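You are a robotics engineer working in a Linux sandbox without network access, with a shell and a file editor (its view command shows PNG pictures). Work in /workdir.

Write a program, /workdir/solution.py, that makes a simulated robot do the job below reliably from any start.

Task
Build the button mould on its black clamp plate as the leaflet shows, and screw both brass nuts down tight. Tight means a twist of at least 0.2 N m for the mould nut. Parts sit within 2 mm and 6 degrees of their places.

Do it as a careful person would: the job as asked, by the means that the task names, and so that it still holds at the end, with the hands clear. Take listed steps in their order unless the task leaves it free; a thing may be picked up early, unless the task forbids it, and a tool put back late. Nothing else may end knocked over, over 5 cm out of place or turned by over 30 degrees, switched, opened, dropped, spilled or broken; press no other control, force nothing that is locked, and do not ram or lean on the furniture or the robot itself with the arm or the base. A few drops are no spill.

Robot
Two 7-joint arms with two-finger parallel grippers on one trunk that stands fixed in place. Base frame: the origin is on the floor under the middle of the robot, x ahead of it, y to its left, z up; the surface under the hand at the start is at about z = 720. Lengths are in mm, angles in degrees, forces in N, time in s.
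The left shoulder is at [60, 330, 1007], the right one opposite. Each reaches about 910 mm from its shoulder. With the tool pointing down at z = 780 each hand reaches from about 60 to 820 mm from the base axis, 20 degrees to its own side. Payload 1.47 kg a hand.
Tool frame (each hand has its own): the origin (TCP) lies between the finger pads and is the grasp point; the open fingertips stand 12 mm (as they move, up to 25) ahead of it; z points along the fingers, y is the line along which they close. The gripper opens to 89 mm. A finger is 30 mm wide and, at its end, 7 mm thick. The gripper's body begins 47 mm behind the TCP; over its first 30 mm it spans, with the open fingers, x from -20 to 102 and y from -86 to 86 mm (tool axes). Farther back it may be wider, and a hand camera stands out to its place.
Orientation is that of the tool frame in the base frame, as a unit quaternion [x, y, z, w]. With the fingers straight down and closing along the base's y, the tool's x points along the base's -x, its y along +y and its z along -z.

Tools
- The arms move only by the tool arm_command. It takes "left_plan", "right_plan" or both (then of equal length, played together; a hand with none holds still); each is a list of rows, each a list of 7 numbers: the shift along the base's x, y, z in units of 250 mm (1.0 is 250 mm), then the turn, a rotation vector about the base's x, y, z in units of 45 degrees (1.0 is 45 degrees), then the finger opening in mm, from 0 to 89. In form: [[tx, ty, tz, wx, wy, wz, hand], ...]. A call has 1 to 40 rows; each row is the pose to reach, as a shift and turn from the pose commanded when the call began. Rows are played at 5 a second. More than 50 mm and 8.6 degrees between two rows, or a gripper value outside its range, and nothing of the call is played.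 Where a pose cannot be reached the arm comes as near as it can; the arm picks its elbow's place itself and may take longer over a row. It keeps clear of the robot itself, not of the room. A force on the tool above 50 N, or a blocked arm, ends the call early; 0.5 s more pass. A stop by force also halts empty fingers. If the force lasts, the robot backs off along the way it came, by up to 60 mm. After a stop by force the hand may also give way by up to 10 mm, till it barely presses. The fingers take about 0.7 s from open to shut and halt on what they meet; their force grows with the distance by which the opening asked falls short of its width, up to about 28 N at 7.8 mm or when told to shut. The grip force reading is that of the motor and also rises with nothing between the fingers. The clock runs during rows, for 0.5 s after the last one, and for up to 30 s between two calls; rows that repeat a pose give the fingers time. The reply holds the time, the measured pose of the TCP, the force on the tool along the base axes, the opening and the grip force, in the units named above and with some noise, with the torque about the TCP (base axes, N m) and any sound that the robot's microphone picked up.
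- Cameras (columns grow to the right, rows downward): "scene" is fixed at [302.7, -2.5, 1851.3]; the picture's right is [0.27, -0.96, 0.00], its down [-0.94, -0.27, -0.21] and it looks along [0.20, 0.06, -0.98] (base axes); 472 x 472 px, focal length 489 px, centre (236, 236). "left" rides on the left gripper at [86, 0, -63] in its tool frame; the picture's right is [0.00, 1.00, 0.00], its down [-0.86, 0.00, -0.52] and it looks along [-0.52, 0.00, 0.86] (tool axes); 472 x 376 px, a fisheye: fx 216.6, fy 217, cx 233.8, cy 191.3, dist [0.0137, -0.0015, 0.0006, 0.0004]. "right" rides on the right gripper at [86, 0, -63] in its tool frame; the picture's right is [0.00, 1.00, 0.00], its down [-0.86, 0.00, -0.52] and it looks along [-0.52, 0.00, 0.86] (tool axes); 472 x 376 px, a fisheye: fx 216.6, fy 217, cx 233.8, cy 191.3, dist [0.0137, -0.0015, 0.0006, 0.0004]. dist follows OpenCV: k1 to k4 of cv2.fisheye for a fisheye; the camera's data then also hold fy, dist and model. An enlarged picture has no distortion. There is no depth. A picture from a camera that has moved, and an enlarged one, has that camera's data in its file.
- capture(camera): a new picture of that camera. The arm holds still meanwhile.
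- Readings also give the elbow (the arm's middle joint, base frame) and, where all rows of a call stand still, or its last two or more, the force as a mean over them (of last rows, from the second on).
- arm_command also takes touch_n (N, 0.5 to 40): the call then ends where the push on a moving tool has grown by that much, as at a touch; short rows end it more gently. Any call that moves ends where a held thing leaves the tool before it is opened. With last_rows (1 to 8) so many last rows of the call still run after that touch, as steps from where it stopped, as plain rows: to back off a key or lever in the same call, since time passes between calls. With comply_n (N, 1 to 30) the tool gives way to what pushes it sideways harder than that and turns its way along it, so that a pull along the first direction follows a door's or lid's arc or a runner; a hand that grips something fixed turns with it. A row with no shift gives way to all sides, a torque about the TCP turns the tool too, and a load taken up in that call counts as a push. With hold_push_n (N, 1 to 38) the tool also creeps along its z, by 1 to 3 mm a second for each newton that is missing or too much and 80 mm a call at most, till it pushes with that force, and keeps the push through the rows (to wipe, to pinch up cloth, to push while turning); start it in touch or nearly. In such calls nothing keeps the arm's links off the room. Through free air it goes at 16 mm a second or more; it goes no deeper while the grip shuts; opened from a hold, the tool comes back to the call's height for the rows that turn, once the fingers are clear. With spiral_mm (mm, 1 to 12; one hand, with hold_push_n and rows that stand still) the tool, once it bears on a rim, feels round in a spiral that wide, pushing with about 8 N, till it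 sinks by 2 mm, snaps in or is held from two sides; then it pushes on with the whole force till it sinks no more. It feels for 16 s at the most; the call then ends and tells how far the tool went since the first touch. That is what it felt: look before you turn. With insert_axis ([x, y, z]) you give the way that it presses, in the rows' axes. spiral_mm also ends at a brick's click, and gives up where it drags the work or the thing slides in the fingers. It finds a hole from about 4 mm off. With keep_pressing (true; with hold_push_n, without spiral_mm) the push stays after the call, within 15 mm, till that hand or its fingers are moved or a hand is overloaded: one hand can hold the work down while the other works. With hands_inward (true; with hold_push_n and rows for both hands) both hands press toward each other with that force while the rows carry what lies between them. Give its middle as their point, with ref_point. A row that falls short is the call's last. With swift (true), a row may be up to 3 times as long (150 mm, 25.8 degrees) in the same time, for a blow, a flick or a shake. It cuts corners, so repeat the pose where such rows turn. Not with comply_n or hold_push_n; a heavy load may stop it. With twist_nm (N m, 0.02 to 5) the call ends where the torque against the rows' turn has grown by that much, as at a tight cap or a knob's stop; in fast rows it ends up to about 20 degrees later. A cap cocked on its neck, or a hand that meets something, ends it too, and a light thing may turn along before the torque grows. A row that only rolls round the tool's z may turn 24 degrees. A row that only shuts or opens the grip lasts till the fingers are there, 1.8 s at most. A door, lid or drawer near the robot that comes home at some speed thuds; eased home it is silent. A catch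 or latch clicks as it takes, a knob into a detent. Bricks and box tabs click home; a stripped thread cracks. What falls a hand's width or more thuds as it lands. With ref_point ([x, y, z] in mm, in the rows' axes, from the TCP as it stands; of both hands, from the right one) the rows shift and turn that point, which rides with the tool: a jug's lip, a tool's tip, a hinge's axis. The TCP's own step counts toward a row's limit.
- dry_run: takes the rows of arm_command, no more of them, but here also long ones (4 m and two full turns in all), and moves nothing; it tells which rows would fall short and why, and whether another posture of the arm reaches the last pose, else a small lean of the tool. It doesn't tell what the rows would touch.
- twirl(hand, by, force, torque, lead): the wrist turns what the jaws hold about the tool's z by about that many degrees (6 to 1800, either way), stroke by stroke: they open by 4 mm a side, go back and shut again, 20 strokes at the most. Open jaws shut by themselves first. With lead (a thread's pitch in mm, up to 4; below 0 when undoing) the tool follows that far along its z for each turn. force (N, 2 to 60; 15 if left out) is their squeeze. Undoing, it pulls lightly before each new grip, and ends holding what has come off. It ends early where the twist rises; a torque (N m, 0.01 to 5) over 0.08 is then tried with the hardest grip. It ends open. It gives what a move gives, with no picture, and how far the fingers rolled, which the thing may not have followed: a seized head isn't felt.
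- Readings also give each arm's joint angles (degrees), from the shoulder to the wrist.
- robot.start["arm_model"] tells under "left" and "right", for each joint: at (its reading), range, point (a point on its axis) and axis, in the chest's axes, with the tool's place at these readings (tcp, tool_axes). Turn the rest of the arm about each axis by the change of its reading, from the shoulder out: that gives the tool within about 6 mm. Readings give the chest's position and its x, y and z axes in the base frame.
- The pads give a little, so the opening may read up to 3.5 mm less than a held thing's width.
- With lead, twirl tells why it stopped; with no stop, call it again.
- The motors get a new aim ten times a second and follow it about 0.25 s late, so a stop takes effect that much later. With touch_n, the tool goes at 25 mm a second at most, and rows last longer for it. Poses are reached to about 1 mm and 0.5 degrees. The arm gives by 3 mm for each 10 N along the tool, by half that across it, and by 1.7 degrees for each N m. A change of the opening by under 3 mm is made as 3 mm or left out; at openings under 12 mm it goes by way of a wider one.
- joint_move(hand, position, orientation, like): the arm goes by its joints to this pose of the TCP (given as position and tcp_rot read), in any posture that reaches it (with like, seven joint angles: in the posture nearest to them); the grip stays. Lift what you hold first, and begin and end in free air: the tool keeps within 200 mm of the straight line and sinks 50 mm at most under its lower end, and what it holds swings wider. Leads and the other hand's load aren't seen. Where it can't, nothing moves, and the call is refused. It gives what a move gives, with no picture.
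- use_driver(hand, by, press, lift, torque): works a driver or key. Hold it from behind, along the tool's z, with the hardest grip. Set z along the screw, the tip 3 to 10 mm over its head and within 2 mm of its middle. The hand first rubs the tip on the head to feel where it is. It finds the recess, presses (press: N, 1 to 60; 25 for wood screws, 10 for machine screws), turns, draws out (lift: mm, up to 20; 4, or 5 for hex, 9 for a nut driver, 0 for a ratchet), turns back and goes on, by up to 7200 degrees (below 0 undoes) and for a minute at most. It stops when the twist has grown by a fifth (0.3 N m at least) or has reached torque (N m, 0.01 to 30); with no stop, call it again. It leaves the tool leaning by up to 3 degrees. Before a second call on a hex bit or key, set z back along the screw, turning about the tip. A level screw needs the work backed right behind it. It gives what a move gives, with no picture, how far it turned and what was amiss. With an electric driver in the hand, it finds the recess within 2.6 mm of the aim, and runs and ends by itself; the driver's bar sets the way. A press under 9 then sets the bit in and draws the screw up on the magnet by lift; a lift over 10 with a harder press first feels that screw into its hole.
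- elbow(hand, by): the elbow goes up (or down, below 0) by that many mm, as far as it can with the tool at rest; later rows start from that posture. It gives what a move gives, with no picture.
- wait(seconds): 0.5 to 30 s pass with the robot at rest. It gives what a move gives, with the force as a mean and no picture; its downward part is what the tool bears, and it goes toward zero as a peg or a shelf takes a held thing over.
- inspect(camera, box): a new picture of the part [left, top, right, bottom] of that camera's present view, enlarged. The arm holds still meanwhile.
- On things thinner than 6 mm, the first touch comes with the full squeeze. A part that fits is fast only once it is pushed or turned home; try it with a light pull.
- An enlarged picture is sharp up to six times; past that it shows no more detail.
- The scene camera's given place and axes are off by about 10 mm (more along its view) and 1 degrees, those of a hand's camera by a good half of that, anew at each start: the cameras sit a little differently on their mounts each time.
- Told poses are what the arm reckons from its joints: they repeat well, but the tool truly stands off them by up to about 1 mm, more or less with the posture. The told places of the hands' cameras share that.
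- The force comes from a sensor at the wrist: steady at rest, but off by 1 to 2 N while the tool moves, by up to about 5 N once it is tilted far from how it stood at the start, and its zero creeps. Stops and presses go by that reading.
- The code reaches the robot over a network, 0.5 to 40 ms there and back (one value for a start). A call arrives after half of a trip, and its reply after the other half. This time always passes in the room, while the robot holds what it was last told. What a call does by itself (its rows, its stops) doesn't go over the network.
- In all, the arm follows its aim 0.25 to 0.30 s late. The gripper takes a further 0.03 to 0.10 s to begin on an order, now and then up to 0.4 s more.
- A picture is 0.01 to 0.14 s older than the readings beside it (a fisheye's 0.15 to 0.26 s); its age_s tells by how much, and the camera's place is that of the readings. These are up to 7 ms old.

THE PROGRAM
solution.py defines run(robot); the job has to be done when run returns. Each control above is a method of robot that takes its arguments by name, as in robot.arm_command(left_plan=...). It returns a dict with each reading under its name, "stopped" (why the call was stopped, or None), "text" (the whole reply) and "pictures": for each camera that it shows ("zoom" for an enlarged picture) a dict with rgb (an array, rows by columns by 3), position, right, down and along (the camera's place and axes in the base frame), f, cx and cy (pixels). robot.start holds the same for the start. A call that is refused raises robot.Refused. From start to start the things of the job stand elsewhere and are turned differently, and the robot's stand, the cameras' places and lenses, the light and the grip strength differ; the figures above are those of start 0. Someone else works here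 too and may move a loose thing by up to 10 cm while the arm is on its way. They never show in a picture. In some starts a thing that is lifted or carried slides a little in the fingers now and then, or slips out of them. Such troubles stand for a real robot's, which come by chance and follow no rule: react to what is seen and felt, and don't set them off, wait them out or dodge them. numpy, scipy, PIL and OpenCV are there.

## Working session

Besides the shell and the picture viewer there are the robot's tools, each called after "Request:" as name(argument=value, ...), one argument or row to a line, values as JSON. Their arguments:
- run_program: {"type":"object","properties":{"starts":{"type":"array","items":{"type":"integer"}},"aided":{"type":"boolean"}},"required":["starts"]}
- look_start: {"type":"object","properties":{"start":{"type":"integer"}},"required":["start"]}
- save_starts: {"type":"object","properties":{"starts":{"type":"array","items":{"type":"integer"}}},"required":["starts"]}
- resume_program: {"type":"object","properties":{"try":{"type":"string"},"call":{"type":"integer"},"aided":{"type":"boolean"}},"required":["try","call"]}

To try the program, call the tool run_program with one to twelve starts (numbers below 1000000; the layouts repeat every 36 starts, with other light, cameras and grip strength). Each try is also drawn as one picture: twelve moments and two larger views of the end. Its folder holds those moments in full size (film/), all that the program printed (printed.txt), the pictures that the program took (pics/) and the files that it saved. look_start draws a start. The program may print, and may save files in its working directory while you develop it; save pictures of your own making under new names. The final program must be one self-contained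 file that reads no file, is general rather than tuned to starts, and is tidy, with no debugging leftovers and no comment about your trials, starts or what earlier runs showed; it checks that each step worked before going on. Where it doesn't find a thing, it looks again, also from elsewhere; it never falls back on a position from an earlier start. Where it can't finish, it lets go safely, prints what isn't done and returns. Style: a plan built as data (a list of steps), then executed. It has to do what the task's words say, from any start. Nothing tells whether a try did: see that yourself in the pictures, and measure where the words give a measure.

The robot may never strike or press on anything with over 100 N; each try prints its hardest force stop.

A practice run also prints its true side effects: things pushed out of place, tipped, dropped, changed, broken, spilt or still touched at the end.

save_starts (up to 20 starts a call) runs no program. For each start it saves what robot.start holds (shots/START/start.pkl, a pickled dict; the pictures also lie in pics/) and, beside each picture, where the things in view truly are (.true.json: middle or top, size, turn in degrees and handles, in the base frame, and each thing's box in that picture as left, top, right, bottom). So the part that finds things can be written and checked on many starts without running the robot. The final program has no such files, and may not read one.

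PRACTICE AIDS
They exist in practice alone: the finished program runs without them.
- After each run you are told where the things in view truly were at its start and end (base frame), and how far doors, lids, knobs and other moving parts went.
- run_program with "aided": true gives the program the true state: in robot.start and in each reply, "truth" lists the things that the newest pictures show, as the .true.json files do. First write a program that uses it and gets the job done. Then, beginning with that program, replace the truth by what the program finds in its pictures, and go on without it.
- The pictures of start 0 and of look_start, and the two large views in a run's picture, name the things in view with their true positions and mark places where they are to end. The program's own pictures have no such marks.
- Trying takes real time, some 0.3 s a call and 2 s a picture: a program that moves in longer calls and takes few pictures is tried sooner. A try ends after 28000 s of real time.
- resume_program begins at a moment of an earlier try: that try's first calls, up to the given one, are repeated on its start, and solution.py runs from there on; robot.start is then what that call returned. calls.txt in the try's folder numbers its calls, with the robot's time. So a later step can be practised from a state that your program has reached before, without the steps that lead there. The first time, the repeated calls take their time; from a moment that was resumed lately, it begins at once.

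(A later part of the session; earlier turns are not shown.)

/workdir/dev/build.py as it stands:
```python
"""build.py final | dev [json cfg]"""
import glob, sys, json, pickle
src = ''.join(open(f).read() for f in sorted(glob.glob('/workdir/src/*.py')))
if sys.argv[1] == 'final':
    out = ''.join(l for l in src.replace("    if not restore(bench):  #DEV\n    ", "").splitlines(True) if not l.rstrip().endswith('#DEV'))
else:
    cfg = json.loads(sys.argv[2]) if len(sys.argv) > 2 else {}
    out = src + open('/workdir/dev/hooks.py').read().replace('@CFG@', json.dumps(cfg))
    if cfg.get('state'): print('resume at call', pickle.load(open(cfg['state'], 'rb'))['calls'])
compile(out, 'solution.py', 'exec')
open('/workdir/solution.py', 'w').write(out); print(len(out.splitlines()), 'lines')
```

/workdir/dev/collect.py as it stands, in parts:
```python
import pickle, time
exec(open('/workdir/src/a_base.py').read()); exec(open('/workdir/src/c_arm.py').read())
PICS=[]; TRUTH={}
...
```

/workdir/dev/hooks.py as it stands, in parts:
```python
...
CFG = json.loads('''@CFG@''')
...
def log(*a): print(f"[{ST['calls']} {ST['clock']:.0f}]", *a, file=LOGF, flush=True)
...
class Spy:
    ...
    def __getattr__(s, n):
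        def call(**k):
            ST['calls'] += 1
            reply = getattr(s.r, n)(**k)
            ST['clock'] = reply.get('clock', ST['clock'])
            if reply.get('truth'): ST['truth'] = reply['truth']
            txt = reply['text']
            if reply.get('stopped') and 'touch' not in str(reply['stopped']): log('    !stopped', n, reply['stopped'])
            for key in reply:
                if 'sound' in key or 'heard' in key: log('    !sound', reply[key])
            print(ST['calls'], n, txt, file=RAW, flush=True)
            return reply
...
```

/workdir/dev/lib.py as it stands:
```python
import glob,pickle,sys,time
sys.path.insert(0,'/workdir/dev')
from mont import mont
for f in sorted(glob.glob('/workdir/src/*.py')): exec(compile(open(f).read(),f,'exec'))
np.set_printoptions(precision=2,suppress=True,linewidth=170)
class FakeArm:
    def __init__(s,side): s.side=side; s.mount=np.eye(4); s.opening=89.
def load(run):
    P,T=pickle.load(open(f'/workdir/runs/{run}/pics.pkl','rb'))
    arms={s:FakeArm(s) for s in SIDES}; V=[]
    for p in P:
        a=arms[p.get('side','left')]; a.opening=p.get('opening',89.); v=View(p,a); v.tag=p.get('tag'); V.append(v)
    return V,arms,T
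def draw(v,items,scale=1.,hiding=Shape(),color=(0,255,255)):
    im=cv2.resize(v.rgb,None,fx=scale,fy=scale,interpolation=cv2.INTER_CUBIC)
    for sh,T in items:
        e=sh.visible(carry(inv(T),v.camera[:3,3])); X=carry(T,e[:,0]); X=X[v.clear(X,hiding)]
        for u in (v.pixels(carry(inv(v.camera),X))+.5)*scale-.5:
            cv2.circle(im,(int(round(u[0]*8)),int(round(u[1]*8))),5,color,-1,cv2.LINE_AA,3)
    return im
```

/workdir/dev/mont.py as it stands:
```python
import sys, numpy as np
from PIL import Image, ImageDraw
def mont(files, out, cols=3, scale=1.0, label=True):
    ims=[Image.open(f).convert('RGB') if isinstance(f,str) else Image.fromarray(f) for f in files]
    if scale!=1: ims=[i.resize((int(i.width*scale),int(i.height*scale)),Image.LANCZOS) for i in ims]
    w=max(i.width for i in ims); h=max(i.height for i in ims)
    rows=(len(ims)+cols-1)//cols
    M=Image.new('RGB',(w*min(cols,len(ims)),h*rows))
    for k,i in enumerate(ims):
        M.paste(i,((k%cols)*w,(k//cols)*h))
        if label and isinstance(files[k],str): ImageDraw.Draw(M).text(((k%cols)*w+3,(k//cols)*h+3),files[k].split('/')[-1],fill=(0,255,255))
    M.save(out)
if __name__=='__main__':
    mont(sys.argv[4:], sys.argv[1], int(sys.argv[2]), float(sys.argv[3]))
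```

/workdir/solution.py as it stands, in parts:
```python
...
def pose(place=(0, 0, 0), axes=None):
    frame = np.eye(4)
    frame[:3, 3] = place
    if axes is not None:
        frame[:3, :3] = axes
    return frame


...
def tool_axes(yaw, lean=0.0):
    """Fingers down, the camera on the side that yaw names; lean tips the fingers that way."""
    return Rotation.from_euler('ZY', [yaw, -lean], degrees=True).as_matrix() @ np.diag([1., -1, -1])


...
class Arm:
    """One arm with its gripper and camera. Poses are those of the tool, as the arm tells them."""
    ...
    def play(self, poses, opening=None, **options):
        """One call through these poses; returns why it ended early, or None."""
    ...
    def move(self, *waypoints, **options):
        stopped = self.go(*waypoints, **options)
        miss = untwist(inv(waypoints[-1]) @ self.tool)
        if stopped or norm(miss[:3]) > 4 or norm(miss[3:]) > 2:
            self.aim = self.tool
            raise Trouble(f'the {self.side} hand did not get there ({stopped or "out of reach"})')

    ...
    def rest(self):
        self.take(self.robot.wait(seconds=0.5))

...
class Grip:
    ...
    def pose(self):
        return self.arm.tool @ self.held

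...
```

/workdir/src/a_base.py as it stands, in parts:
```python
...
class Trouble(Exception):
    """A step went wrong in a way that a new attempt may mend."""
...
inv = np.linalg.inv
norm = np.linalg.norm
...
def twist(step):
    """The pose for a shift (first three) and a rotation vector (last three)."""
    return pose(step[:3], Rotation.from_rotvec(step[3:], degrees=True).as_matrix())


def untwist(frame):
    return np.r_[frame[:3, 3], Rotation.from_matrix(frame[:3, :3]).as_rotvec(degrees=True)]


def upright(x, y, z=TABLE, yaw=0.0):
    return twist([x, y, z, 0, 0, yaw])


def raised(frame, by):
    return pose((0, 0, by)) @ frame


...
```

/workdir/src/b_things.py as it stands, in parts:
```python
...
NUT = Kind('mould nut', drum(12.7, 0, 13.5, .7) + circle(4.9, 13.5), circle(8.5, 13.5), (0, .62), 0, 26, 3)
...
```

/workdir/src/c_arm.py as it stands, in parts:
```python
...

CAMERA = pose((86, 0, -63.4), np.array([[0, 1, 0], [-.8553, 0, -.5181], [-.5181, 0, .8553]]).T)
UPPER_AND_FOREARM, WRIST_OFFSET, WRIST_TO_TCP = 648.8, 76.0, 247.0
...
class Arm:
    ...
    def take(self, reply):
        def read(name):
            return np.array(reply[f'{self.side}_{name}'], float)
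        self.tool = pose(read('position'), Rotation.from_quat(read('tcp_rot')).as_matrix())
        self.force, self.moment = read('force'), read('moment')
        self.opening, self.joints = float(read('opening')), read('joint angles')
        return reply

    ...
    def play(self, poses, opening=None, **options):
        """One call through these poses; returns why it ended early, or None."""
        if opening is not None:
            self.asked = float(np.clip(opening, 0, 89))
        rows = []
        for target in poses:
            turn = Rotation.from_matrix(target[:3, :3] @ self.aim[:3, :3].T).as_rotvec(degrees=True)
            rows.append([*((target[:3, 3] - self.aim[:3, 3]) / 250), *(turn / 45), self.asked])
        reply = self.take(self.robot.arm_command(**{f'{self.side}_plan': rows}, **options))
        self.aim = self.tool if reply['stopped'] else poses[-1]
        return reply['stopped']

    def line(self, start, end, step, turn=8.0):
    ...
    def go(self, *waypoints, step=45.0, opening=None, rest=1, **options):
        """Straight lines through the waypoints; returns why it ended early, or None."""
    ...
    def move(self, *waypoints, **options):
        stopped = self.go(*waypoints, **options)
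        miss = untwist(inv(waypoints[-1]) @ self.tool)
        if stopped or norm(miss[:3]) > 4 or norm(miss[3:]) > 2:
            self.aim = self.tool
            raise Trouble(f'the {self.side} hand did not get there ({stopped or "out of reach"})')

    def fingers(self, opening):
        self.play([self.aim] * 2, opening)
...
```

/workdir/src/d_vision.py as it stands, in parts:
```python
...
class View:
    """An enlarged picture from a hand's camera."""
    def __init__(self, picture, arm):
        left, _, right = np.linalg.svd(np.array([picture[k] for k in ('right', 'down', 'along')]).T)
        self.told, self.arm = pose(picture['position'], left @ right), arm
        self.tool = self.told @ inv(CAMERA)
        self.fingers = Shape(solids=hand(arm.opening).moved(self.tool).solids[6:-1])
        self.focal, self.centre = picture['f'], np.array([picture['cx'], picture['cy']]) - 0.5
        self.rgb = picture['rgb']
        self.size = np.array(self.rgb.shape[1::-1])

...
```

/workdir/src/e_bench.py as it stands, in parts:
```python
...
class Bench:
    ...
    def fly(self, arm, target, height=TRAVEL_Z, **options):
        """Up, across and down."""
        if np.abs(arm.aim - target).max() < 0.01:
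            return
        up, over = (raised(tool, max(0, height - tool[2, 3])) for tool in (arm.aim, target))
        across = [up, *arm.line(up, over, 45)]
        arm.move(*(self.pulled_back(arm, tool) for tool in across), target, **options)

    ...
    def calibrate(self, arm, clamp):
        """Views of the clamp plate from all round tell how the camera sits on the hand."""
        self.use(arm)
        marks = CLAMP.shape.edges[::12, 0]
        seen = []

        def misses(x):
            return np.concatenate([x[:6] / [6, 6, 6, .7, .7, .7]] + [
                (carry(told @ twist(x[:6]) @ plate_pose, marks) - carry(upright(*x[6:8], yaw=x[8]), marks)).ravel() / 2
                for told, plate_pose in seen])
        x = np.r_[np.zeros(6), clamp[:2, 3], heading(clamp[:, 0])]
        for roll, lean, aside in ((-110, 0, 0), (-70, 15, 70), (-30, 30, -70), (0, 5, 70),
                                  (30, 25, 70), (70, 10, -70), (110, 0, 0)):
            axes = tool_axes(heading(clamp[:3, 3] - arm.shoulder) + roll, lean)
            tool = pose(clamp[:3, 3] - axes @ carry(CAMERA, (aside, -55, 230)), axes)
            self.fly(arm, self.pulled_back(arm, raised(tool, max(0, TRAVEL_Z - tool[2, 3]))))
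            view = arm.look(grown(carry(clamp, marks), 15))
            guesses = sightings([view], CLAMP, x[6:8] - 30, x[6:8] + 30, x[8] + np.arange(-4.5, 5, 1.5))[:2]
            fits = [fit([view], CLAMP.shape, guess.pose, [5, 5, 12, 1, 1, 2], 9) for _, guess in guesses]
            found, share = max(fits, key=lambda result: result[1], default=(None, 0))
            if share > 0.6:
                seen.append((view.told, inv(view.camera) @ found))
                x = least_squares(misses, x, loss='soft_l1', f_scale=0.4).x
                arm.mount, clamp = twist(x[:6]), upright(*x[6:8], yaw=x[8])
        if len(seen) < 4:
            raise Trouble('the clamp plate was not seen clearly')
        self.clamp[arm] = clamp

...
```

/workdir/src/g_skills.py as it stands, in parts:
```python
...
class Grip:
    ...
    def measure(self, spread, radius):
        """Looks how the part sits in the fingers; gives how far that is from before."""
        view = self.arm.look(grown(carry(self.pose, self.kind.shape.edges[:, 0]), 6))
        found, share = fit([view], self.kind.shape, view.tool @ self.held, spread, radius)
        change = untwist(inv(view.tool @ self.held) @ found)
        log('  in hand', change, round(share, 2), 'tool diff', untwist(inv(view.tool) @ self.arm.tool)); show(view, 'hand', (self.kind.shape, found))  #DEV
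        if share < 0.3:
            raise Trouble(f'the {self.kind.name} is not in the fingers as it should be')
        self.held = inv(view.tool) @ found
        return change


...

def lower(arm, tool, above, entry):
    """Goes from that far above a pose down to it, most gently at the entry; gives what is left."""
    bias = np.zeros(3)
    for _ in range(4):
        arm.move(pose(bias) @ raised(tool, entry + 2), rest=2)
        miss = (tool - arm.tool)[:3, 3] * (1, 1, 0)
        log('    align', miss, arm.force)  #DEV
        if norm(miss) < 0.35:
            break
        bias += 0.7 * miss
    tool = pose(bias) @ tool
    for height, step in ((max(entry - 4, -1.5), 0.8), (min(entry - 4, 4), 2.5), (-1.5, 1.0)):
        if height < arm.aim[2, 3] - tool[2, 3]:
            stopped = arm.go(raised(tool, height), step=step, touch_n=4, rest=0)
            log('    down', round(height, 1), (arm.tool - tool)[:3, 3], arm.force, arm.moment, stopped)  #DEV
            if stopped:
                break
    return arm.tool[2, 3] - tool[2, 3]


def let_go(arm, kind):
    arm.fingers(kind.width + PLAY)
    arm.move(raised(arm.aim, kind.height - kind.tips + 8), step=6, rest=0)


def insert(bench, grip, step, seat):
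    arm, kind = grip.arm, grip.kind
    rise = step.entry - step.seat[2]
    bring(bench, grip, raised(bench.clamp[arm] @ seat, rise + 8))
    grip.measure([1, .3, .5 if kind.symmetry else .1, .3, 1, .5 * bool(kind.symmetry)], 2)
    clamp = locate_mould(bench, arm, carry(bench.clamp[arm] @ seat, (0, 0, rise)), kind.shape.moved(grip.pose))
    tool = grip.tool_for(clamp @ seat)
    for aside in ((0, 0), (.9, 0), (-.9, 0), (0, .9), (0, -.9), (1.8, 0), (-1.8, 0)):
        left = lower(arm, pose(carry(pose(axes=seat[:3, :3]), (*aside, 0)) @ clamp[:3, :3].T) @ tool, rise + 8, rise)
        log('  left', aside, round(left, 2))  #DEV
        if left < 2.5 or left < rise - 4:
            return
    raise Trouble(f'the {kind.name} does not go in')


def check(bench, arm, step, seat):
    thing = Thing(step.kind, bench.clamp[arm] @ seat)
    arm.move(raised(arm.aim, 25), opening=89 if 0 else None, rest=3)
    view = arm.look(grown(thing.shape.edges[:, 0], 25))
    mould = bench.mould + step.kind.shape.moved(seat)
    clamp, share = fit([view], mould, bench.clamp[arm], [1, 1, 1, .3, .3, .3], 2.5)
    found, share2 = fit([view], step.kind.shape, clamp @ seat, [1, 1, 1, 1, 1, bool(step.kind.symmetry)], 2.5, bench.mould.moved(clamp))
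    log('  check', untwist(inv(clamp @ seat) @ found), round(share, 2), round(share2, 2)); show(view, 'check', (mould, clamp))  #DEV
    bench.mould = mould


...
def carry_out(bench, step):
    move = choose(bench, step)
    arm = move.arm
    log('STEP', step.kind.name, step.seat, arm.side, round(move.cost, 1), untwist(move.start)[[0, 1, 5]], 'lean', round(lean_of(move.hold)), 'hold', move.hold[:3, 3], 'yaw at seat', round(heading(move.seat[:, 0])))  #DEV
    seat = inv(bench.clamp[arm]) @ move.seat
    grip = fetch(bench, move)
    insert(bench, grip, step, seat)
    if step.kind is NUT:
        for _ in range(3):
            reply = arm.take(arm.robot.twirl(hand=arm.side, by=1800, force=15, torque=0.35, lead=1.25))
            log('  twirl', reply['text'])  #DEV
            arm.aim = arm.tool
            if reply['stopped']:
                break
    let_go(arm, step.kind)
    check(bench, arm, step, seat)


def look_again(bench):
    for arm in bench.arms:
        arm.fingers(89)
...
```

```bash
cd /workdir; cat > dev/q1.py <<'EOF'
exec(open('/workdir/dev/lib.py').read())
for run in ['008_start1','008_start2']:
    P,T=pickle.load(open(f'/workdir/runs/{run}/pics.pkl','rb'))
    last=None
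    for p in P:
        if last is not None and np.allclose(last,p['tool']): continue
        last=p['tool']
        a=FakeArm(p['side']); v=View(p,a)
        d=untwist(inv(p['tool'])@v.tool); print(run,p['side'],p['tag'],d, v.tool[:3,3]-p['tool'][:3,3], p['joints'])
EOF
python dev/q1.py; cd runs/009_start1; grep -A32 '^88 arm' raw.txt | cut -c1-200; for n in 90 91 92 93 95 96 97 98; do grep -A22 "^$n arm" raw.txt | grep -E 'right_(position|joint)' | tr '\n' ' '; echo; done; cat pics/0{86,87,88}_zoom.json 2>/dev/null | head -60
```

```text
008_start1 left survey [ 0.86 -0.08  0.61 -0.05  0.14 -0.01] [ 0.99  0.08 -0.36] [ -5.5 -53.6 -12.3 160.2  -7.4  58.  -11.1]
008_start1 left survey [ 1.11  0.14  0.34 -0.02  0.12 -0.01] [ 1.16 -0.14 -0.04] [ 10.9 -41.8  26.2 151.8  11.   54.3  27.5]
008_start1 left survey [ 0.96  0.25  0.51  0.05  0.12 -0.04] [ 1.06 -0.25 -0.24] [ -0.3  26.3  23.5  86.9 -18.5  55.5  28.5]
008_start1 left survey [ 1.15 -0.07  0.26  0.02  0.13 -0.04] [1.18 0.07 0.05] [-23.8  20.2  18.6  95.   -5.8  50.7  -4.1]
008_start1 left calib [-0.33 -0.12  0.25  0.02  0.05 -0.04] [ 0.32  0.16 -0.25] [-11.8  37.6  42.8  88.8 -27.3  64.4 -95.7]
008_start1 left calib [ 0.37 -0.7   0.12 -0.01 -0.02  0.03] [ 0.77 -0.22 -0.02] [-25.6  25.7  43.1 110.7  -5.5  43.4 -60.3]
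008_start1 left calib [ 0.71 -0.23  0.47  0.08  0.05 -0.08] [ 0.87 -0.12 -0.05] [ -6.7   3.5  27.2 145.  -13.4   1.9  10.7]
008_start1 left calib [ 0.74 -0.17  0.16  0.12  0.06 -0.07] [ 0.76 -0.13 -0.09] [ -2.2  21.4  27.5 107.9 -13.2  48.8   8.9]
008_start1 left calib [ 0.78 -0.02  0.5   0.08  0.01 -0.1 ] [ 0.74  0.49 -0.28] [ 18.3  20.3  14.7 109.7 -25.9  46.7  81.5]
008_start1 left calib [ 0.57  0.75  0.33 -0.02  0.14 -0.05] [ 0.78  0.54 -0.33] [ 16.   30.7  10.9  89.6  -6.5  60.5 115.9]
008_start1 right survey [ 0.42 -0.88 -0.26  0.03  0.14 -0.03] [0.33 0.88 0.37] [ -0.1 -54.6 -16.9 160.  -12.3  58.9  -7. ]
008_start1 right survey [ 0.6  -1.14 -0.22 -0.    0.13 -0.07] [0.52 1.14 0.37] [ 16.4 -40.3  21.4 152.    6.6  53.6  31.2]
008_start1 right survey [ 0.69 -0.65 -0.21  0.02  0.13 -0.05] [0.61 0.65 0.38] [  5.2  25.5  16.5  87.  -14.5  54.8  26.1]
008_start1 right survey [ 0.68 -1.05  0.07  0.01  0.1  -0.03] [0.67 1.05 0.12] [-17.7  19.8  11.4  94.8  -2.3  50.8  -6.3]
008_start1 right calib [-0.39 -0.33 -0.18  0.02  0.03 -0.03] [0.2  0.48 0.18] [ 36.4  54.2   7.4  49.9  -6.4  76.  114.2]
008_start1 right calib [ 0.34 -0.64 -0.09  0.01  0.1  -0.07] [0.47 0.52 0.18] [ 36.7  39.6  13.2  79.6 -26.2  57.6  76.9]
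008_start1 right calib [ 1.1  -0.19 -0.15  0.04  0.03 -0.01] [0.57 0.69 0.68] [ 10.9  21.2  25.1 121.5 -33.5  10.7  25.4]
008_start1 right calib [ 0.98 -0.53 -0.55 -0.02  0.11 -0.05] [0.4  0.99 0.64] [ 17.6  42.8  29.9  76.4 -22.7  61.5  11.9]
008_start1 right calib [ 1.16  0.29  0.03  0.05  0.07 -0.04] [0.23 1.14 0.28] [ -2.1  48.3  46.7  80.4 -23.8  56.3 -50. ]
008_start1 right calib [ 0.41  1.01 -0.08 -0.    0.08 -0.1 ] [0.19 1.08 0.08] [ 18.3  61.   44.   47.6 -37.8  82.1 -98.6]
008_start2 left survey [ 0.45  0.28  0.39  0.06  0.08 -0.06] [ 0.54 -0.28 -0.26] [ -5.3 -53.6 -12.4 160.2  -7.7  58.2 -10.8]
008_start2 left survey [ 0.35  0.45  0.06  0.07  0.09 -0.05] [ 0.35 -0.45  0.03] [ 11.1 -41.6  26.3 151.6  10.7  54.6  28. ]
008_start2 left survey [ 0.26 -0.13  0.37  0.03  0.02  0.07] [ 0.35  0.13 -0.29] [  0.   26.4  23.2  86.6 -18.2  55.7  28.4]
008_start2 left survey [0.09 0.01 0.21 0.02 0.01 0.01] [ 0.14 -0.01 -0.18] [-23.5  20.4  18.3  94.7  -5.5  51.1  -4.2]
008_start2 left calib [ 0.49 -0.09  0.    0.07  0.13  0.01] [-0.32 -0.38  0.  ] [  3.1  47.3  41.3  72.5 -30.7  71.3 -96.1]
008_start2 left calib [ 0.71  0.33  0.8   0.08  0.12 -0.03] [-0.26 -0.92 -0.58] [-12.6  34.6  42.   98.6 -12.1  47.8 -55.7]
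008_start2 left calib [ 0.55  0.58  0.21  0.02  0.04 -0.01] [ 0.2  -0.8   0.09] [ 12.   10.8  16.7 135.4 -17.6   4.5  14. ]
008_start2 left calib [0.51 0.41 0.42 0.02 0.03 0.02] [ 0.26 -0.63 -0.37] [ 14.2  28.7  20.1  95.9 -12.3  52.3   7.9]
008_start2 left calib [-0.12  0.42  0.37 -0.06  0.11 -0.01] [ 0.15 -0.4  -0.39] [ 34.9  27.7   5.5  97.9 -21.3  49.6  76.9]
008_start2 left calib [-0.1  -0.11  0.16 -0.01  0.08  0.03] [-0.13 -0.08 -0.16] [ 32.4  40.    0.5  73.9  -0.5  66.  112.2]
008_start2 right survey [ 0.65  0.47 -0.07  0.06  0.11  0.01] [ 0.61 -0.47  0.24] [ 17.2 -60.5 -30.3 158.7 -28.3  64.5   6.8]
008_start2 right survey [0.9  0.64 0.24 0.07 0.07 0.02] [ 0.94 -0.64  0.  ] [ 35.8 -37.5   4.2 151.8  -8.4  54.3  43.5]
008_start2 right survey [ 0.85  0.17 -0.02  0.05  0.11  0.02] [ 0.81 -0.16  0.24] [25.8 25.  -9.4 87.  -0.7 54.  18. ]
008_start2 right survey [0.73 0.05 0.21 0.05 0.08 0.03] [ 0.75 -0.05 -0.01] [  3.4  20.  -13.3  94.6   8.6  51.3 -13.2]
008_start2 right calib [ 0.8  -0.3   0.09  0.03  0.05  0.03] [ 0.45 -0.73 -0.09] [ 41.6  40.6 -13.   73.8   9.1  66.7 107. ]
008_start2 right calib [ 0.89  0.1  -0.09 -0.03  0.09  0.04] [ 0.73 -0.43  0.32] [ 47.4  27.6  -9.2  98.8 -12.3  47.6  71.3]
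008_start2 right calib [0.66 0.37 0.12 0.1  0.07 0.04] [0.73 0.01 0.23] [ 22.7  10.2   7.2 135.8  -8.    4.1   6.2]
008_start2 right calib [0.23 0.62 0.1  0.08 0.05 0.04] [ 0.53 -0.41 -0.08] [23.1 27.6  9.3 96.1 -5.2 51.7  3.1]
008_start2 right calib [ 0.05  0.33 -0.26 -0.01  0.15 -0.01] [ 0.32 -0.04  0.26] [  3.9  29.1  21.9  98.7   4.   47.4 -65.9]
008_start2 right calib [-0.3  -0.26  0.32  0.    0.02 -0.06] [ 0.07 -0.39 -0.32] [  12.8   42.7   24.8   73.   -17.6   68.2 -102.6]
88 arm_command clock: 130.8
left_position: [459.8, 459.8, 980.1]
left_tcp_rot: [0.987, 0.158, 0.0, -0.002]
left_force: [0.3, -0.2, 0.3]
left_mean force: [0.34, -0.18, 0.45]
left_moment: [0.03, 0.04, -0.01]
left_opening: 88.8
left_gripper_force: 0.1
left_joint angles: [-36.1, -10.3, 17.2, 125.4, 3.2, 64.4, -2.4]
left_elbow: [67.1, 315.9, 1304.1]
right_position: [611.3, 92.8, 810.5]
right_tcp_rot: [0.703, 0.705, 0.065, -0.067]
right_force: [-0.2, 0.2, -1.5]
right_mean force: [-0.17, 0.19, -1.41]
right_moment: [-0.04, -0.03, -0.01]
right_opening: 49.9
right_gripper_force: 27.8
right_joint angles: [10.6, 57.7, 40.1, 69.5, -29.0, 57.0, -41.7]
right_elbow: [317.9, -247.1, 1129.1]
right joints allow a turn about the tool's z of: [240.0, -140.0]
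chest position: [-0.0, 0.1, 1006.9]
chest axes: [[1.0, 0.0, 0.0], [0.0, 1.0, 0.0], [0.0, 0.0, 1.0]]
89 arm_command clock: 133.3
left_position: [459.8, 459.8, 980.2]
left_tcp_rot: [0.987, 0.158, 0.0, -0.002]
left_force: [0.2, -0.2, 0.2]
left_moment: [0.03, 0.03, -0.01]
left_opening: 88.8
left_gripper_force: 0.1
left_joint angles: [-36.1, -10.3, 17.2, 125.4, 3.2, 64.4, -2.4]
left_elbow: [67.1, 315.9, 1304.1]
right_position: [611.3, 92.1, 805.8]
right_tcp_rot: [0.703, 0.705, 0.064, -0.067]
right_position: [611.0, 94.3, 810.6] right_joint angles: [11.1, 57.6, 39.8, 69.3, -29.2, 57.0, -41.4] 
right_position: [612.3, 93.9, 811.0] right_joint angles: [11.1, 57.7, 39.8, 69.1, -29.2, 57.2, -41.5] 
right_position: [610.7, 93.6, 810.6] right_joint angles: [10.9, 57.4, 39.8, 69.7, -29.2, 56.9, -41.4] 
right_position: [610.7, 93.6, 810.5] right_joint angles: [10.9, 57.5, 39.8, 69.7, -29.2, 56.9, -41.4] 
right_position: [610.6, 91.9, 809.9] right_joint angles: [10.3, 57.4, 40.1, 70.4, -28.8, 56.3, -41.8] 
right_position: [610.7, 91.9, 810.2] right_joint angles: [10.3, 57.3, 40.1, 70.4, -28.8, 56.3, -41.8] 
right_position: [611.5, 91.4, 809.9] right_joint angles: [10.3, 57.5, 40.0, 70.2, -28.8, 56.4, -41.9] 
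right_position: [611.5, 91.4, 810.0] right_joint angles: [10.3, 57.5, 40.0, 70.2, -28.8, 56.4, -41.9] 
{"position": [615.0, 172.5, 945.2], "right": [0.9991, -0.0412, 0.0011], "down": [-0.0358, -0.8546, 0.5181], "along": [-0.0204, -0.5177, -0.8553], "f": 361.5, "cx": 241.8, "cy": 339.8, "age_s": 0.241}
```

```bash
cd /workdir; cat > dev/q2.py <<'EOF'
exec(open('/workdir/dev/lib.py').read())
D=[]
for run in ['008_start%d'%i for i in range(1,9)]:
    P,T=pickle.load(open(f'/workdir/runs/{run}/pics.pkl','rb')); last=None; d=[]
    for p in P:
        if last is not None and np.allclose(last,p['tool']): continue
        last=p['tool']; d.append(untwist(inv(p['tool'])@View(p,FakeArm(p['side'])).tool))
    print(run,np.mean(d,0).round(3),np.std(d,0).round(3)); D+=d
print(np.mean(D,0)*100)
s=pickle.load(open('/workdir/shots/1/start.pkl','rb')); print({k:v for k,v in s['pictures']['left'].items() if k!='rgb'}); print(s['text'][:1500])
EOF
python dev/q2.py
cat src/*.py | grep -v '#DEV' | sed '/^def run(robot)/,$d' > solution.py; cat >> solution.py <<'EOF'
def run(robot):
    f=open('log.txt','w'); np.set_printoptions(precision=2,suppress=True,linewidth=200)
    a=Arm(robot,'left'); a.move(a.home); T=pose((600,100,900),tool_axes(-60)); a.move(T,rest=3)
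    for ax,n in((0,15),(2,25)):
        for s in list(np.arange(n+1)*.2)+list(np.arange(n)[::-1]*.2):
            d=np.zeros(3); d[ax]=-s; a.play([pose(d)@T]*2); print(ax,round(-s,1),(a.tool-pose(d)@T)[:3,3],(a.tool-T)[:3,3],a.joints,file=f)
    for k in range(8):
        d=np.random.randn(3)*5; a.play([pose(d)@T]*2); a.play([T]*3); print('rep',(a.tool-T)[:3,3],a.joints,file=f)
    for k in range(4):
        a.rest(); print('rest',(a.tool-T)[:3,3],a.joints,file=f)
EOF
```

```text
008_start1 [ 0.65 -0.22  0.09  0.02  0.09 -0.04] [0.42 0.54 0.3  0.04 0.05 0.03]
008_start2 [0.43 0.22 0.18 0.03 0.07 0.01] [0.35 0.29 0.23 0.04 0.04 0.04]
008_start3 [ 0.35 -0.32  0.26  0.    0.07  0.03] [0.27 0.31 0.15 0.05 0.05 0.06]
008_start4 [ 0.42  0.21  0.18  0.03  0.04 -0.02] [0.29 0.23 0.21 0.05 0.06 0.05]
008_start5 [ 0.09 -0.25 -0.04  0.03  0.07 -0.01] [0.34 0.4  0.35 0.06 0.06 0.04]
008_start6 [ 0.02  0.01 -0.01 -0.    0.03 -0.01] [0.29 0.41 0.28 0.04 0.06 0.04]
008_start7 [ 0.03 -0.19  0.04 -0.01  0.09  0.12] [0.25 0.34 0.3  0.05 0.06 0.06]
008_start8 [ 0.    0.39 -0.12 -0.02  0.05 -0.09] [0.35 0.45 0.26 0.05 0.05 0.04]
[24.84 -1.87  7.16  1.05  6.43 -0.14]
{'position': array([ 316.5,  229. , 1166.8]), 'right': array([ 0.,  1., -0.]), 'down': array([0.85, 0.  , 0.52]), 'along': array([ 0.52, -0.  , -0.85]), 'f': 216.6, 'cx': 233.8, 'cy': 191.3, 'fy': 217.0, 'dist': array([ 0.01, -0.  ,  0.  ,  0.  ]), 'model': 'fisheye', 'age_s': 0.238}
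clock: 0.0
left_position: [402.3, 228.9, 1103.8]
left_tcp_rot: [0.001, 1.0, -0.001, 0.002]
left_force: [0.0, 0.0, 0.0]
left_moment: [0.0, 0.0, 0.0]
left_opening: 88.8
left_gripper_force: 0.1
left_joint angles: [35.9, -24.2, -14.9, 117.1, -6.0, 86.2, -157.5]
left_elbow: [8.1, 383.9, 1295.1]
right_position: [374.7, -114.4, 1102.8]
right_tcp_rot: [0.001, 1.0, 0.001, 0.002]
right_force: [0.0, 0.0, 0.0]
right_moment: [0.0, 0.0, 0.0]
right_opening: 88.8
right_gripper_force: 0.1
right_joint angles: [50.0, -19.0, -12.6, 113.4, -4.1, 85.0, -141.6]
right_elbow: [39.1, -373.1, 1301.0]
chest position: [-0.0, 0.1, 1006.9]
chest axes: [[1.0, 0.0, 0.0], [0.0, 1.0, 0.0], [0.0, 0.0, 1.0]]
```

Request:
run_program(
  starts=[1],
  aided=true,
)

```text
start 1: the program ran to its end; ended at 109 s after 105 calls; force stops 0; side effects: none; picture: runs/010_start1/film.png
truly, at the start (base frame, mm): ejector plate middle [381.0, 263.0, 725.0], turned -82.0 degrees; retainer plate middle [348.0, 448.0, 725.0], turned 170.0 degrees; core plate middle [620.0, 387.0, 729.0], turned -80.0 degrees; cavity plate middle [386.0, 59.0, 731.0], turned -82.0 degrees; riser block middle [745.0, 389.0, 738.0], turned -80.0 degrees; return spring middle [466.0, 308.0, 728.0], turned -140.0 degrees; core insert middle [677.0, 57.0, 730.0], turned 115.0 degrees; guide pillar middle [683.0, 136.0, 738.0], turned 146.0 degrees; riser block middle [505.0, 376.0, 738.0], turned -84.0 degrees; return spring middle [789.0, -9.0, 728.0], turned 25.0 degrees; core insert middle [438.0, -99.0, 730.0], turned 71.0 degrees; guide pillar middle [535.0, 283.0, 738.0], turned 75.0 degrees; sprue bush middle [565.0, -248.0, 737.0], turned -108.0 degrees; locating ring middle [700.0, -139.0, 725.0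], turned -50.0 degrees; mould nut middle [623.0, -77.0, 727.0], turned 88.0 degrees; mould nut middle [459.0, -255.0, 727.0], turned -4.0 degrees
truly, at the end (base frame, mm): ejector plate middle [381.0, 263.0, 725.0], turned -82.0 degrees; retainer plate middle [348.0, 448.0, 725.0], turned 170.0 degrees; core plate middle [620.0, 387.0, 729.0], turned -80.0 degrees; cavity plate middle [386.0, 59.0, 731.0], turned -82.0 degrees; riser block middle [745.0, 389.0, 738.0], turned -80.0 degrees; return spring middle [466.0, 308.0, 728.0], turned -140.0 degrees; core insert middle [677.0, 57.0, 730.0], turned 115.0 degrees; guide pillar middle [683.0, 136.0, 738.0], turned 146.0 degrees; riser block middle [505.0, 376.0, 738.0], turned -84.0 degrees; return spring middle [789.0, -9.0, 728.0], turned 25.0 degrees; core insert middle [438.0, -99.0, 730.0], turned 71.0 degrees; guide pillar middle [535.0, 283.0, 738.0], turned 75.0 degrees; sprue bush middle [565.0, -248.0, 737.0], turned -108.0 degrees; locating ring middle [700.0, -139.0, 725.0], turned -50.0 degrees; mould nut middle [623.0, -77.0, 727.0], turned 88.0 degrees; mould nut middle [459.0, -255.0, 727.0], turned -4.0 degrees
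```

```bash
cd /workdir; cat runs/010_start1/log.txt
```

```text
0 -0.0 [-0.3  0.   0.2] [-0.3  0.   0.2] [ 15.7  25.8   8.9  94.1  -4.4  60.2 -34. ]
0 -0.2 [-0.1 -0.1  0.1] [-0.3 -0.1  0.1] [ 15.7  25.8   8.9  94.1  -4.4  60.2 -34. ]
0 -0.4 [0.1 0.  0.1] [-0.3  0.   0.1] [ 15.7  25.8   8.9  94.1  -4.4  60.2 -34. ]
0 -0.6 [0.3 0.  0.1] [-0.3  0.   0.1] [ 15.7  25.8   8.9  94.1  -4.4  60.2 -34. ]
0 -0.8 [0.5 0.  0.1] [-0.3  0.   0.1] [ 15.7  25.8   8.9  94.1  -4.4  60.2 -34. ]
0 -1.0 [-0.3  0.4  0. ] [-1.3  0.4  0. ] [ 15.7  25.6   8.9  94.4  -4.4  60.1 -34. ]
0 -1.2 [0.  0.4 0. ] [-1.2  0.4  0. ] [ 15.7  25.6   8.9  94.4  -4.4  60.1 -34. ]
0 -1.4 [0.2 0.4 0. ] [-1.2  0.4  0. ] [ 15.7  25.6   8.9  94.4  -4.4  60.1 -34. ]
0 -1.6 [0.4 0.4 0. ] [-1.2  0.4  0. ] [ 15.7  25.6   8.9  94.4  -4.4  60.1 -34. ]
0 -1.8 [ 0.4 -0.1  0. ] [-1.4 -0.1  0. ] [ 15.7  25.6   8.9  94.4  -4.4  60.1 -34. ]
0 -2.0 [ 0.4 -0.5  0. ] [-1.6 -0.5  0. ] [ 15.8  25.6   8.9  94.4  -4.4  60.1 -33.9]
0 -2.2 [-0.5 -0.4  0.1] [-2.7 -0.4  0.1] [ 15.7  25.4   8.9  94.7  -4.4  60.  -34. ]
0 -2.4 [-0.2 -0.4  0.1] [-2.6 -0.4  0.1] [ 15.7  25.4   8.9  94.7  -4.4  60.  -34. ]
0 -2.6 [ 0.  -0.4  0.1] [-2.6 -0.4  0.1] [ 15.7  25.4   8.9  94.7  -4.4  60.  -34. ]
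0 -2.8 [ 0.1 -0.4  0.1] [-2.7 -0.4  0.1] [ 15.7  25.4   8.9  94.7  -4.4  60.  -34. ]
0 -3.0 [ 0.4 -0.4  0.1] [-2.6 -0.4  0.1] [ 15.7  25.4   8.9  94.7  -4.4  60.  -34. ]
0 -2.8 [ 0.2 -0.4  0.1] [-2.6 -0.4  0.1] [ 15.7  25.4   8.9  94.7  -4.4  60.  -34. ]
0 -2.6 [-0.1 -0.4  0.1] [-2.7 -0.4  0.1] [ 15.7  25.4   8.9  94.7  -4.4  60.  -34. ]
0 -2.4 [-0.2 -0.4  0.1] [-2.6 -0.4  0.1] [ 15.7  25.4   8.9  94.7  -4.4  60.  -34. ]
0 -2.2 [-0.4 -0.4  0.1] [-2.6 -0.4  0.1] [ 15.7  25.4   8.9  94.7  -4.4  60.  -34. ]
0 -2.0 [-0.7 -0.4  0.1] [-2.7 -0.4  0.1] [ 15.7  25.4   8.9  94.7  -4.4  60.  -34. ]
0 -1.8 [ 0.3 -0.5  0.4] [-1.5 -0.5  0.4] [ 15.8  25.6   8.9  94.4  -4.4  60.1 -33.9]
0 -1.6 [ 0.  -0.5  0.3] [-1.6 -0.5  0.3] [ 15.7  25.6   8.9  94.4  -4.4  60.1 -33.9]
0 -1.4 [-0.1 -0.5  0.3] [-1.5 -0.5  0.3] [ 15.7  25.6   8.9  94.4  -4.4  60.1 -33.9]
0 -1.2 [0.1 0.4 0.3] [-1.1  0.4  0.3] [ 15.7  25.6   8.9  94.4  -4.4  60.1 -34.1]
0 -1.0 [-0.1  0.3  0.3] [-1.1  0.3  0.3] [ 15.7  25.6   8.9  94.4  -4.4  60.1 -34. ]
0 -0.8 [-0.3  0.3  0.3] [-1.1  0.3  0.3] [ 15.7  25.6   8.9  94.4  -4.4  60.1 -34. ]
0 -0.6 [0.3 0.  0.1] [-0.3  0.   0.1] [ 15.7  25.8   8.9  94.1  -4.4  60.2 -34. ]
0 -0.4 [0.1 0.  0.1] [-0.3  0.   0.1] [ 15.7  25.8   8.9  94.1  -4.4  60.2 -34. ]
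0 -0.2 [-0.1  0.   0.1] [-0.3  0.   0.1] [ 15.7  25.8   8.9  94.1  -4.4  60.2 -34. ]
0 -0.0 [-0.3  0.   0.1] [-0.3  0.   0.1] [ 15.7  25.8   8.9  94.1  -4.4  60.2 -34. ]
2 -0.0 [-0.3  0.   0.1] [-0.3  0.   0.1] [ 15.7  25.8   8.9  94.1  -4.4  60.2 -34. ]
2 -0.2 [-0.3  0.   0.3] [-0.3  0.   0.1] [ 15.7  25.8   8.9  94.1  -4.4  60.2 -34. ]
2 -0.4 [-0.3  0.   0.5] [-0.3  0.   0.1] [ 15.7  25.8   8.9  94.1  -4.4  60.2 -34. ]
2 -0.6 [-0.3  0.   0.7] [-0.3  0.   0.1] [ 15.7  25.8   8.9  94.1  -4.4  60.2 -34. ]
2 -0.8 [-0.5  0.1 -0.1] [-0.5  0.1 -0.9] [ 15.7  25.8   8.9  94.2  -4.4  60.1 -34. ]
2 -1.0 [-0.4  0.1  0.2] [-0.4  0.1 -0.8] [ 15.7  25.8   8.9  94.2  -4.4  60.1 -34. ]
2 -1.2 [-0.4  0.1  0.4] [-0.4  0.1 -0.8] [ 15.7  25.8   8.9  94.2  -4.4  60.1 -34. ]
2 -1.4 [-0.4  0.1  0.6] [-0.4  0.1 -0.8] [ 15.7  25.8   8.9  94.2  -4.4  60.1 -34. ]
2 -1.6 [-0.4  0.  -0.2] [-0.4  0.  -1.8] [ 15.7  25.9   8.9  94.3  -4.4  59.9 -34. ]
2 -1.8 [-0.4 -0.1  0.2] [-0.4 -0.1 -1.6] [ 15.7  25.9   8.9  94.2  -4.4  60.  -34. ]
2 -2.0 [-0.4 -0.1  0.3] [-0.4 -0.1 -1.7] [ 15.7  25.9   8.9  94.2  -4.4  60.  -34. ]
2 -2.2 [-0.4 -0.1  0.5] [-0.4 -0.1 -1.7] [ 15.7  25.9   8.9  94.2  -4.4  60.  -34. ]
2 -2.4 [-0.4  0.1 -0.3] [-0.4  0.1 -2.7] [ 15.7  26.    8.9  94.3  -4.4  59.8 -34. ]
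2 -2.6 [-0.4  0.1  0.1] [-0.4  0.1 -2.5] [ 15.7  26.    8.9  94.3  -4.4  59.8 -34. ]
2 -2.8 [-0.4  0.   0.3] [-0.4  0.  -2.5] [ 15.7  26.    8.9  94.3  -4.4  59.8 -34. ]
2 -3.0 [-0.4  0.   0.5] [-0.4  0.  -2.5] [ 15.7  26.    8.9  94.3  -4.4  59.8 -34. ]
2 -3.2 [-0.4  0.1  0.7] [-0.4  0.1 -2.5] [ 15.7  26.    8.9  94.3  -4.4  59.8 -34. ]
2 -3.4 [-0.2 -0.2 -0.2] [-0.2 -0.2 -3.6] [ 15.7  26.    8.9  94.4  -4.4  59.7 -34. ]
2 -3.6 [-0.2 -0.2  0.2] [-0.2 -0.2 -3.4] [ 15.7  26.    8.9  94.4  -4.4  59.7 -34. ]
2 -3.8 [-0.2 -0.2  0.4] [-0.2 -0.2 -3.4] [ 15.7  26.    8.9  94.4  -4.4  59.7 -34. ]
2 -4.0 [-0.2 -0.2  0.6] [-0.2 -0.2 -3.4] [ 15.7  26.    8.9  94.4  -4.4  59.7 -34. ]
2 -4.2 [-0.2 -0.3  0.8] [-0.2 -0.3 -3.4] [ 15.7  26.    8.9  94.4  -4.4  59.7 -34. ]
2 -4.4 [-0.2  0.1 -0.3] [-0.2  0.1 -4.7] [ 15.7  26.1   8.9  94.4  -4.5  59.6 -34. ]
2 -4.6 [-0.2  0.   0.1] [-0.2  0.  -4.5] [ 15.7  26.1   8.9  94.4  -4.5  59.6 -34. ]
2 -4.8 [-0.2  0.1  0.3] [-0.2  0.1 -4.5] [ 15.7  26.1   8.9  94.4  -4.5  59.6 -34. ]
2 -5.0 [-0.2  0.   0.5] [-0.2  0.  -4.5] [ 15.7  26.1   8.9  94.4  -4.5  59.6 -34. ]
2 -4.8 [-0.2  0.   0.3] [-0.2  0.  -4.5] [ 15.7  26.1   8.9  94.4  -4.5  59.6 -34. ]
2 -4.6 [-0.2  0.1  0.1] [-0.2  0.1 -4.5] [ 15.7  26.1   8.9  94.4  -4.5  59.6 -34. ]
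2 -4.4 [-0.2  0.1 -0.1] [-0.2  0.1 -4.5] [ 15.7  26.1   8.9  94.4  -4.5  59.6 -34. ]
2 -4.2 [-0.2  0.  -0.3] [-0.2  0.  -4.5] [ 15.7  26.1   8.9  94.4  -4.5  59.6 -34. ]
2 -4.0 [-0.2  0.1 -0.5] [-0.2  0.1 -4.5] [ 15.7  26.1   8.9  94.4  -4.5  59.6 -34. ]
2 -3.8 [-0.2 -0.1  0.2] [-0.2 -0.1 -3.6] [ 15.7  26.    8.9  94.3  -4.5  59.7 -34. ]
2 -3.6 [-0.3 -0.1 -0.1] [-0.3 -0.1 -3.7] [ 15.7  26.    8.9  94.4  -4.5  59.7 -34. ]
2 -3.4 [-0.3 -0.1 -0.3] [-0.3 -0.1 -3.7] [ 15.7  26.    8.9  94.4  -4.4  59.7 -34. ]
2 -3.2 [-0.3 -0.1 -0.5] [-0.3 -0.1 -3.7] [ 15.7  26.    8.9  94.4  -4.5  59.7 -34. ]
2 -3.0 [-0.3  0.  -0.7] [-0.3  0.  -3.7] [ 15.7  26.    8.9  94.4  -4.5  59.7 -34. ]
2 -2.8 [-0.1 -0.1  0.3] [-0.1 -0.1 -2.5] [ 15.7  26.    8.9  94.3  -4.4  59.9 -34. ]
2 -2.6 [-0.2 -0.1  0. ] [-0.2 -0.1 -2.6] [ 15.7  26.    8.9  94.3  -4.4  59.9 -34. ]
2 -2.4 [-0.2 -0.1 -0.2] [-0.2 -0.1 -2.6] [ 15.7  26.    8.9  94.3  -4.4  59.9 -34. ]
2 -2.2 [-0.2 -0.1 -0.4] [-0.2 -0.1 -2.6] [ 15.7  26.    8.9  94.3  -4.4  59.9 -34. ]
2 -2.0 [-0.2 -0.1 -0.6] [-0.2 -0.1 -2.6] [ 15.7  26.    8.9  94.3  -4.4  59.9 -34. ]
2 -1.8 [-0.2 -0.1  0.4] [-0.2 -0.1 -1.4] [ 15.7  25.9   8.9  94.2  -4.4  60.  -34. ]
2 -1.6 [-0.3 -0.1  0.1] [-0.3 -0.1 -1.5] [ 15.7  25.9   8.9  94.2  -4.4  60.  -34. ]
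2 -1.4 [-0.3 -0.1 -0.1] [-0.3 -0.1 -1.5] [ 15.7  25.9   8.9  94.2  -4.4  60.  -34. ]
2 -1.2 [-0.3 -0.1 -0.3] [-0.3 -0.1 -1.5] [ 15.7  25.9   8.9  94.2  -4.4  60.  -34. ]
2 -1.0 [-0.3 -0.1 -0.5] [-0.3 -0.1 -1.5] [ 15.7  25.9   8.9  94.2  -4.4  60.  -34. ]
2 -0.8 [-0.3  0.   0.5] [-0.3  0.  -0.3] [ 15.7  25.8   8.9  94.1  -4.4  60.1 -34. ]
2 -0.6 [-0.4  0.   0.1] [-0.4  0.  -0.5] [ 15.7  25.8   8.9  94.1  -4.4  60.1 -34. ]
2 -0.4 [-0.4  0.  -0.1] [-0.4  0.  -0.5] [ 15.7  25.8   8.9  94.1  -4.4  60.1 -34. ]
2 -0.2 [-0.4  0.  -0.3] [-0.4  0.  -0.5] [ 15.7  25.8   8.9  94.1  -4.4  60.1 -34. ]
2 -0.0 [-0.4  0.  -0.5] [-0.4  0.  -0.5] [ 15.7  25.8   8.9  94.1  -4.4  60.1 -34. ]
rep [ 0.2  0.1 -0.2] [ 15.6  25.9   8.9  94.   -4.4  60.2 -34. ]
rep [-0.2 -0.2 -0.2] [ 15.6  25.8   9.   94.1  -4.4  60.2 -34. ]
rep [ 0.   0.2 -0.1] [ 15.6  25.8   9.   94.1  -4.5  60.2 -34. ]
rep [-0.5 -0.2 -0.1] [ 15.6  25.8   9.   94.1  -4.5  60.2 -34. ]
rep [-0.4 -0.2  0. ] [ 15.6  25.8   9.   94.1  -4.5  60.2 -34. ]
rep [-0.2  0.1  0.1] [ 15.5  25.7   9.   94.2  -4.5  60.2 -34. ]
rep [-0.2  0.6 -0.1] [ 15.5  25.8   9.1  94.1  -4.5  60.2 -34. ]
rep [ 0.1 -0.2  0.1] [ 15.5  25.9   9.1  94.   -4.5  60.2 -33.9]
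rest [ 0.1 -0.3  0.1] [ 15.5  25.9   9.1  94.   -4.5  60.2 -33.9]
rest [ 0.1 -0.3  0.1] [ 15.5  25.9   9.1  94.   -4.5  60.2 -33.9]
rest [ 0.1 -0.3  0.1] [ 15.5  25.9   9.1  94.   -4.5  60.2 -33.9]
rest [ 0.1 -0.3  0.1] [ 15.5  25.9   9.1  94.   -4.5  60.2 -33.9]
```

```bash
cd /workdir; python - <<'EOF'
import re
def sub(f,a,b):
    s=open(f).read(); assert s.count(a)==1,(f,a,s.count(a)); open(f,'w').write(s.replace(a,b))
sub('src/c_arm.py',"[-.8553, 0, -.5181], [-.5181, 0, .8553]]","[-.8547, 0, -.5191], [-.5191, 0, .8547]]")
sub('src/c_arm.py',"""        self.aim = self.tool if reply['stopped'] else poses[-1]
        return reply['stopped']
""","""        if reply['stopped']:
            way = [blend(start, end, part) for start, end in zip((self.aim, *poses), poses)
                   for part in np.linspace(0, 1, 5 + int(2 * norm(end - start)))]
            self.aim = min(way, key=lambda point: norm((point - self.tool)[:3] * (60, 60, 60, 1)))
        else:
            self.aim = poses[-1]
        return reply['stopped']
""")
sub('src/c_arm.py',"""            raise Trouble(f'the {self.side} hand did not get there ({stopped or "out of reach"})')
""","""            raise Trouble(f'the {self.side} hand did not get there ({stopped or "out of reach"})')
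        self.aim = blend(self.aim, self.tool, 0.25)
""")
sub('src/a_base.py',"""def upright(""","""def blend(start, end, part):
    return start @ twist(part * untwist(inv(start) @ end))


def upright(""")
sub('src/d_vision.py',"""        self.told, self.arm = pose(picture['position'], left @ right), arm
        self.tool = self.told @ inv(CAMERA)
""","""        self.tool = pose(arm.tool[:3, 3], left @ right @ CAMERA[:3, :3].T)
        self.told, self.arm = self.tool @ CAMERA, arm
""")
sub('src/e_bench.py',"if np.abs(arm.aim - target).max() < 0.01:","if norm(untwist(inv(arm.aim) @ target)) < 1:")
sub('src/e_bench.py',"TRAVEL_Z - tool[2, 3]))))","TRAVEL_Z - tool[2, 3]))), rest=3)")
s=open('src/g_skills.py').read()
a=s.index('def lower('); b=s.index('def let_go')
s=s[:a]+'''def feel_round(arm):
    """Searches for the hole with a light push."""
    reply = arm.take(arm.robot.arm_command(**{f'{arm.side}_plan': [[0, 0, 0, 0, 0, 0, arm.asked]] * 2},
                                           hold_push_n=6, spiral_mm=3, insert_axis=[0, 0, -1]))
    log('    spiral', reply['text'][reply['text'].index('chest axes'):].split('\\n', 1)[-1], reply['stopped'])  #DEV
    arm.aim = arm.tool


def lower(arm, tool):
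    """Goes down to a pose, feeling round where the part catches; gives the height that is left."""
    for _ in range(4):
        stopped = arm.go(raised(arm.aim, tool[2, 3] - 1.5 - arm.aim[2, 3]), step=1.3, touch_n=6, rest=0)
        log('    down', (arm.tool - tool)[:3, 3], arm.force, arm.moment, bool(stopped))  #DEV
        if arm.tool[2, 3] - tool[2, 3] < 2:
            break
        feel_round(arm)
        log('    felt', (arm.tool - tool)[:3, 3], arm.force, arm.moment)  #DEV
        if arm.tool[2, 3] - tool[2, 3] < 2:
            break
    return arm.tool[2, 3] - tool[2, 3]


'''+s[b:]
a=s.index('    for aside in ((0, 0), (.9'); b=s.index('def check(')
s=s[:a]+'''    tool = pose(CFG.get('offset', (0, 0, 0))) @ tool  #DEV
    arm.move(raised(tool, rise + 4))
    if kind is NUT:
        stopped = arm.go(raised(tool, 6), step=1.3, touch_n=4, rest=0)
        log('    down', (arm.tool - tool)[:3, 3], arm.force, arm.moment, bool(stopped))  #DEV
        return
    left = lower(arm, tool)
    if left > 2:
        log('NOT DOWN', left)  #DEV
        if left > rise - 4:
            raise Trouble(f'the {kind.name} does not go in')


'''+s[b:]
s=s.replace("log('  twirl', reply['text'])","log('  twirl', reply['text'][reply['text'].index('chest axes'):], reply['stopped'], arm.tool[:3, 3], arm.force, arm.moment, arm.opening)")
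s=s.replace(", 'tool diff', untwist(inv(view.tool) @ self.arm.tool))",")").replace("opening=89 if 0 else None, ","")
open('src/g_skills.py','w').write(s)
sub('dev/hooks.py',"""'touch' not in str(reply['stopped'])""","""'as much as was asked' not in str(reply['stopped'])""")
EOF
python - <<'EOF'
exec(open('/workdir/dev/lib.py').read())
import json
s=pickle.load(open('/workdir/shots/1/start.pkl','rb'))
# check sign of the camera correction against readings
D=[]
for run in ['008_start%d'%i for i in range(1,9)]:
    P,T=pickle.load(open(f'/workdir/runs/{run}/pics.pkl','rb'))
    for p in P[::4]:
        a=FakeArm(p['side']); a.tool=p['tool']; D.append(untwist(inv(p['tool'])@View(p,a).tool))
print(np.mean(D,0)*100)
EOF
python dev/build.py dev
```

```text
[ 0.   -0.   -0.    1.1  13.43 -0.25]
1199 lines
```

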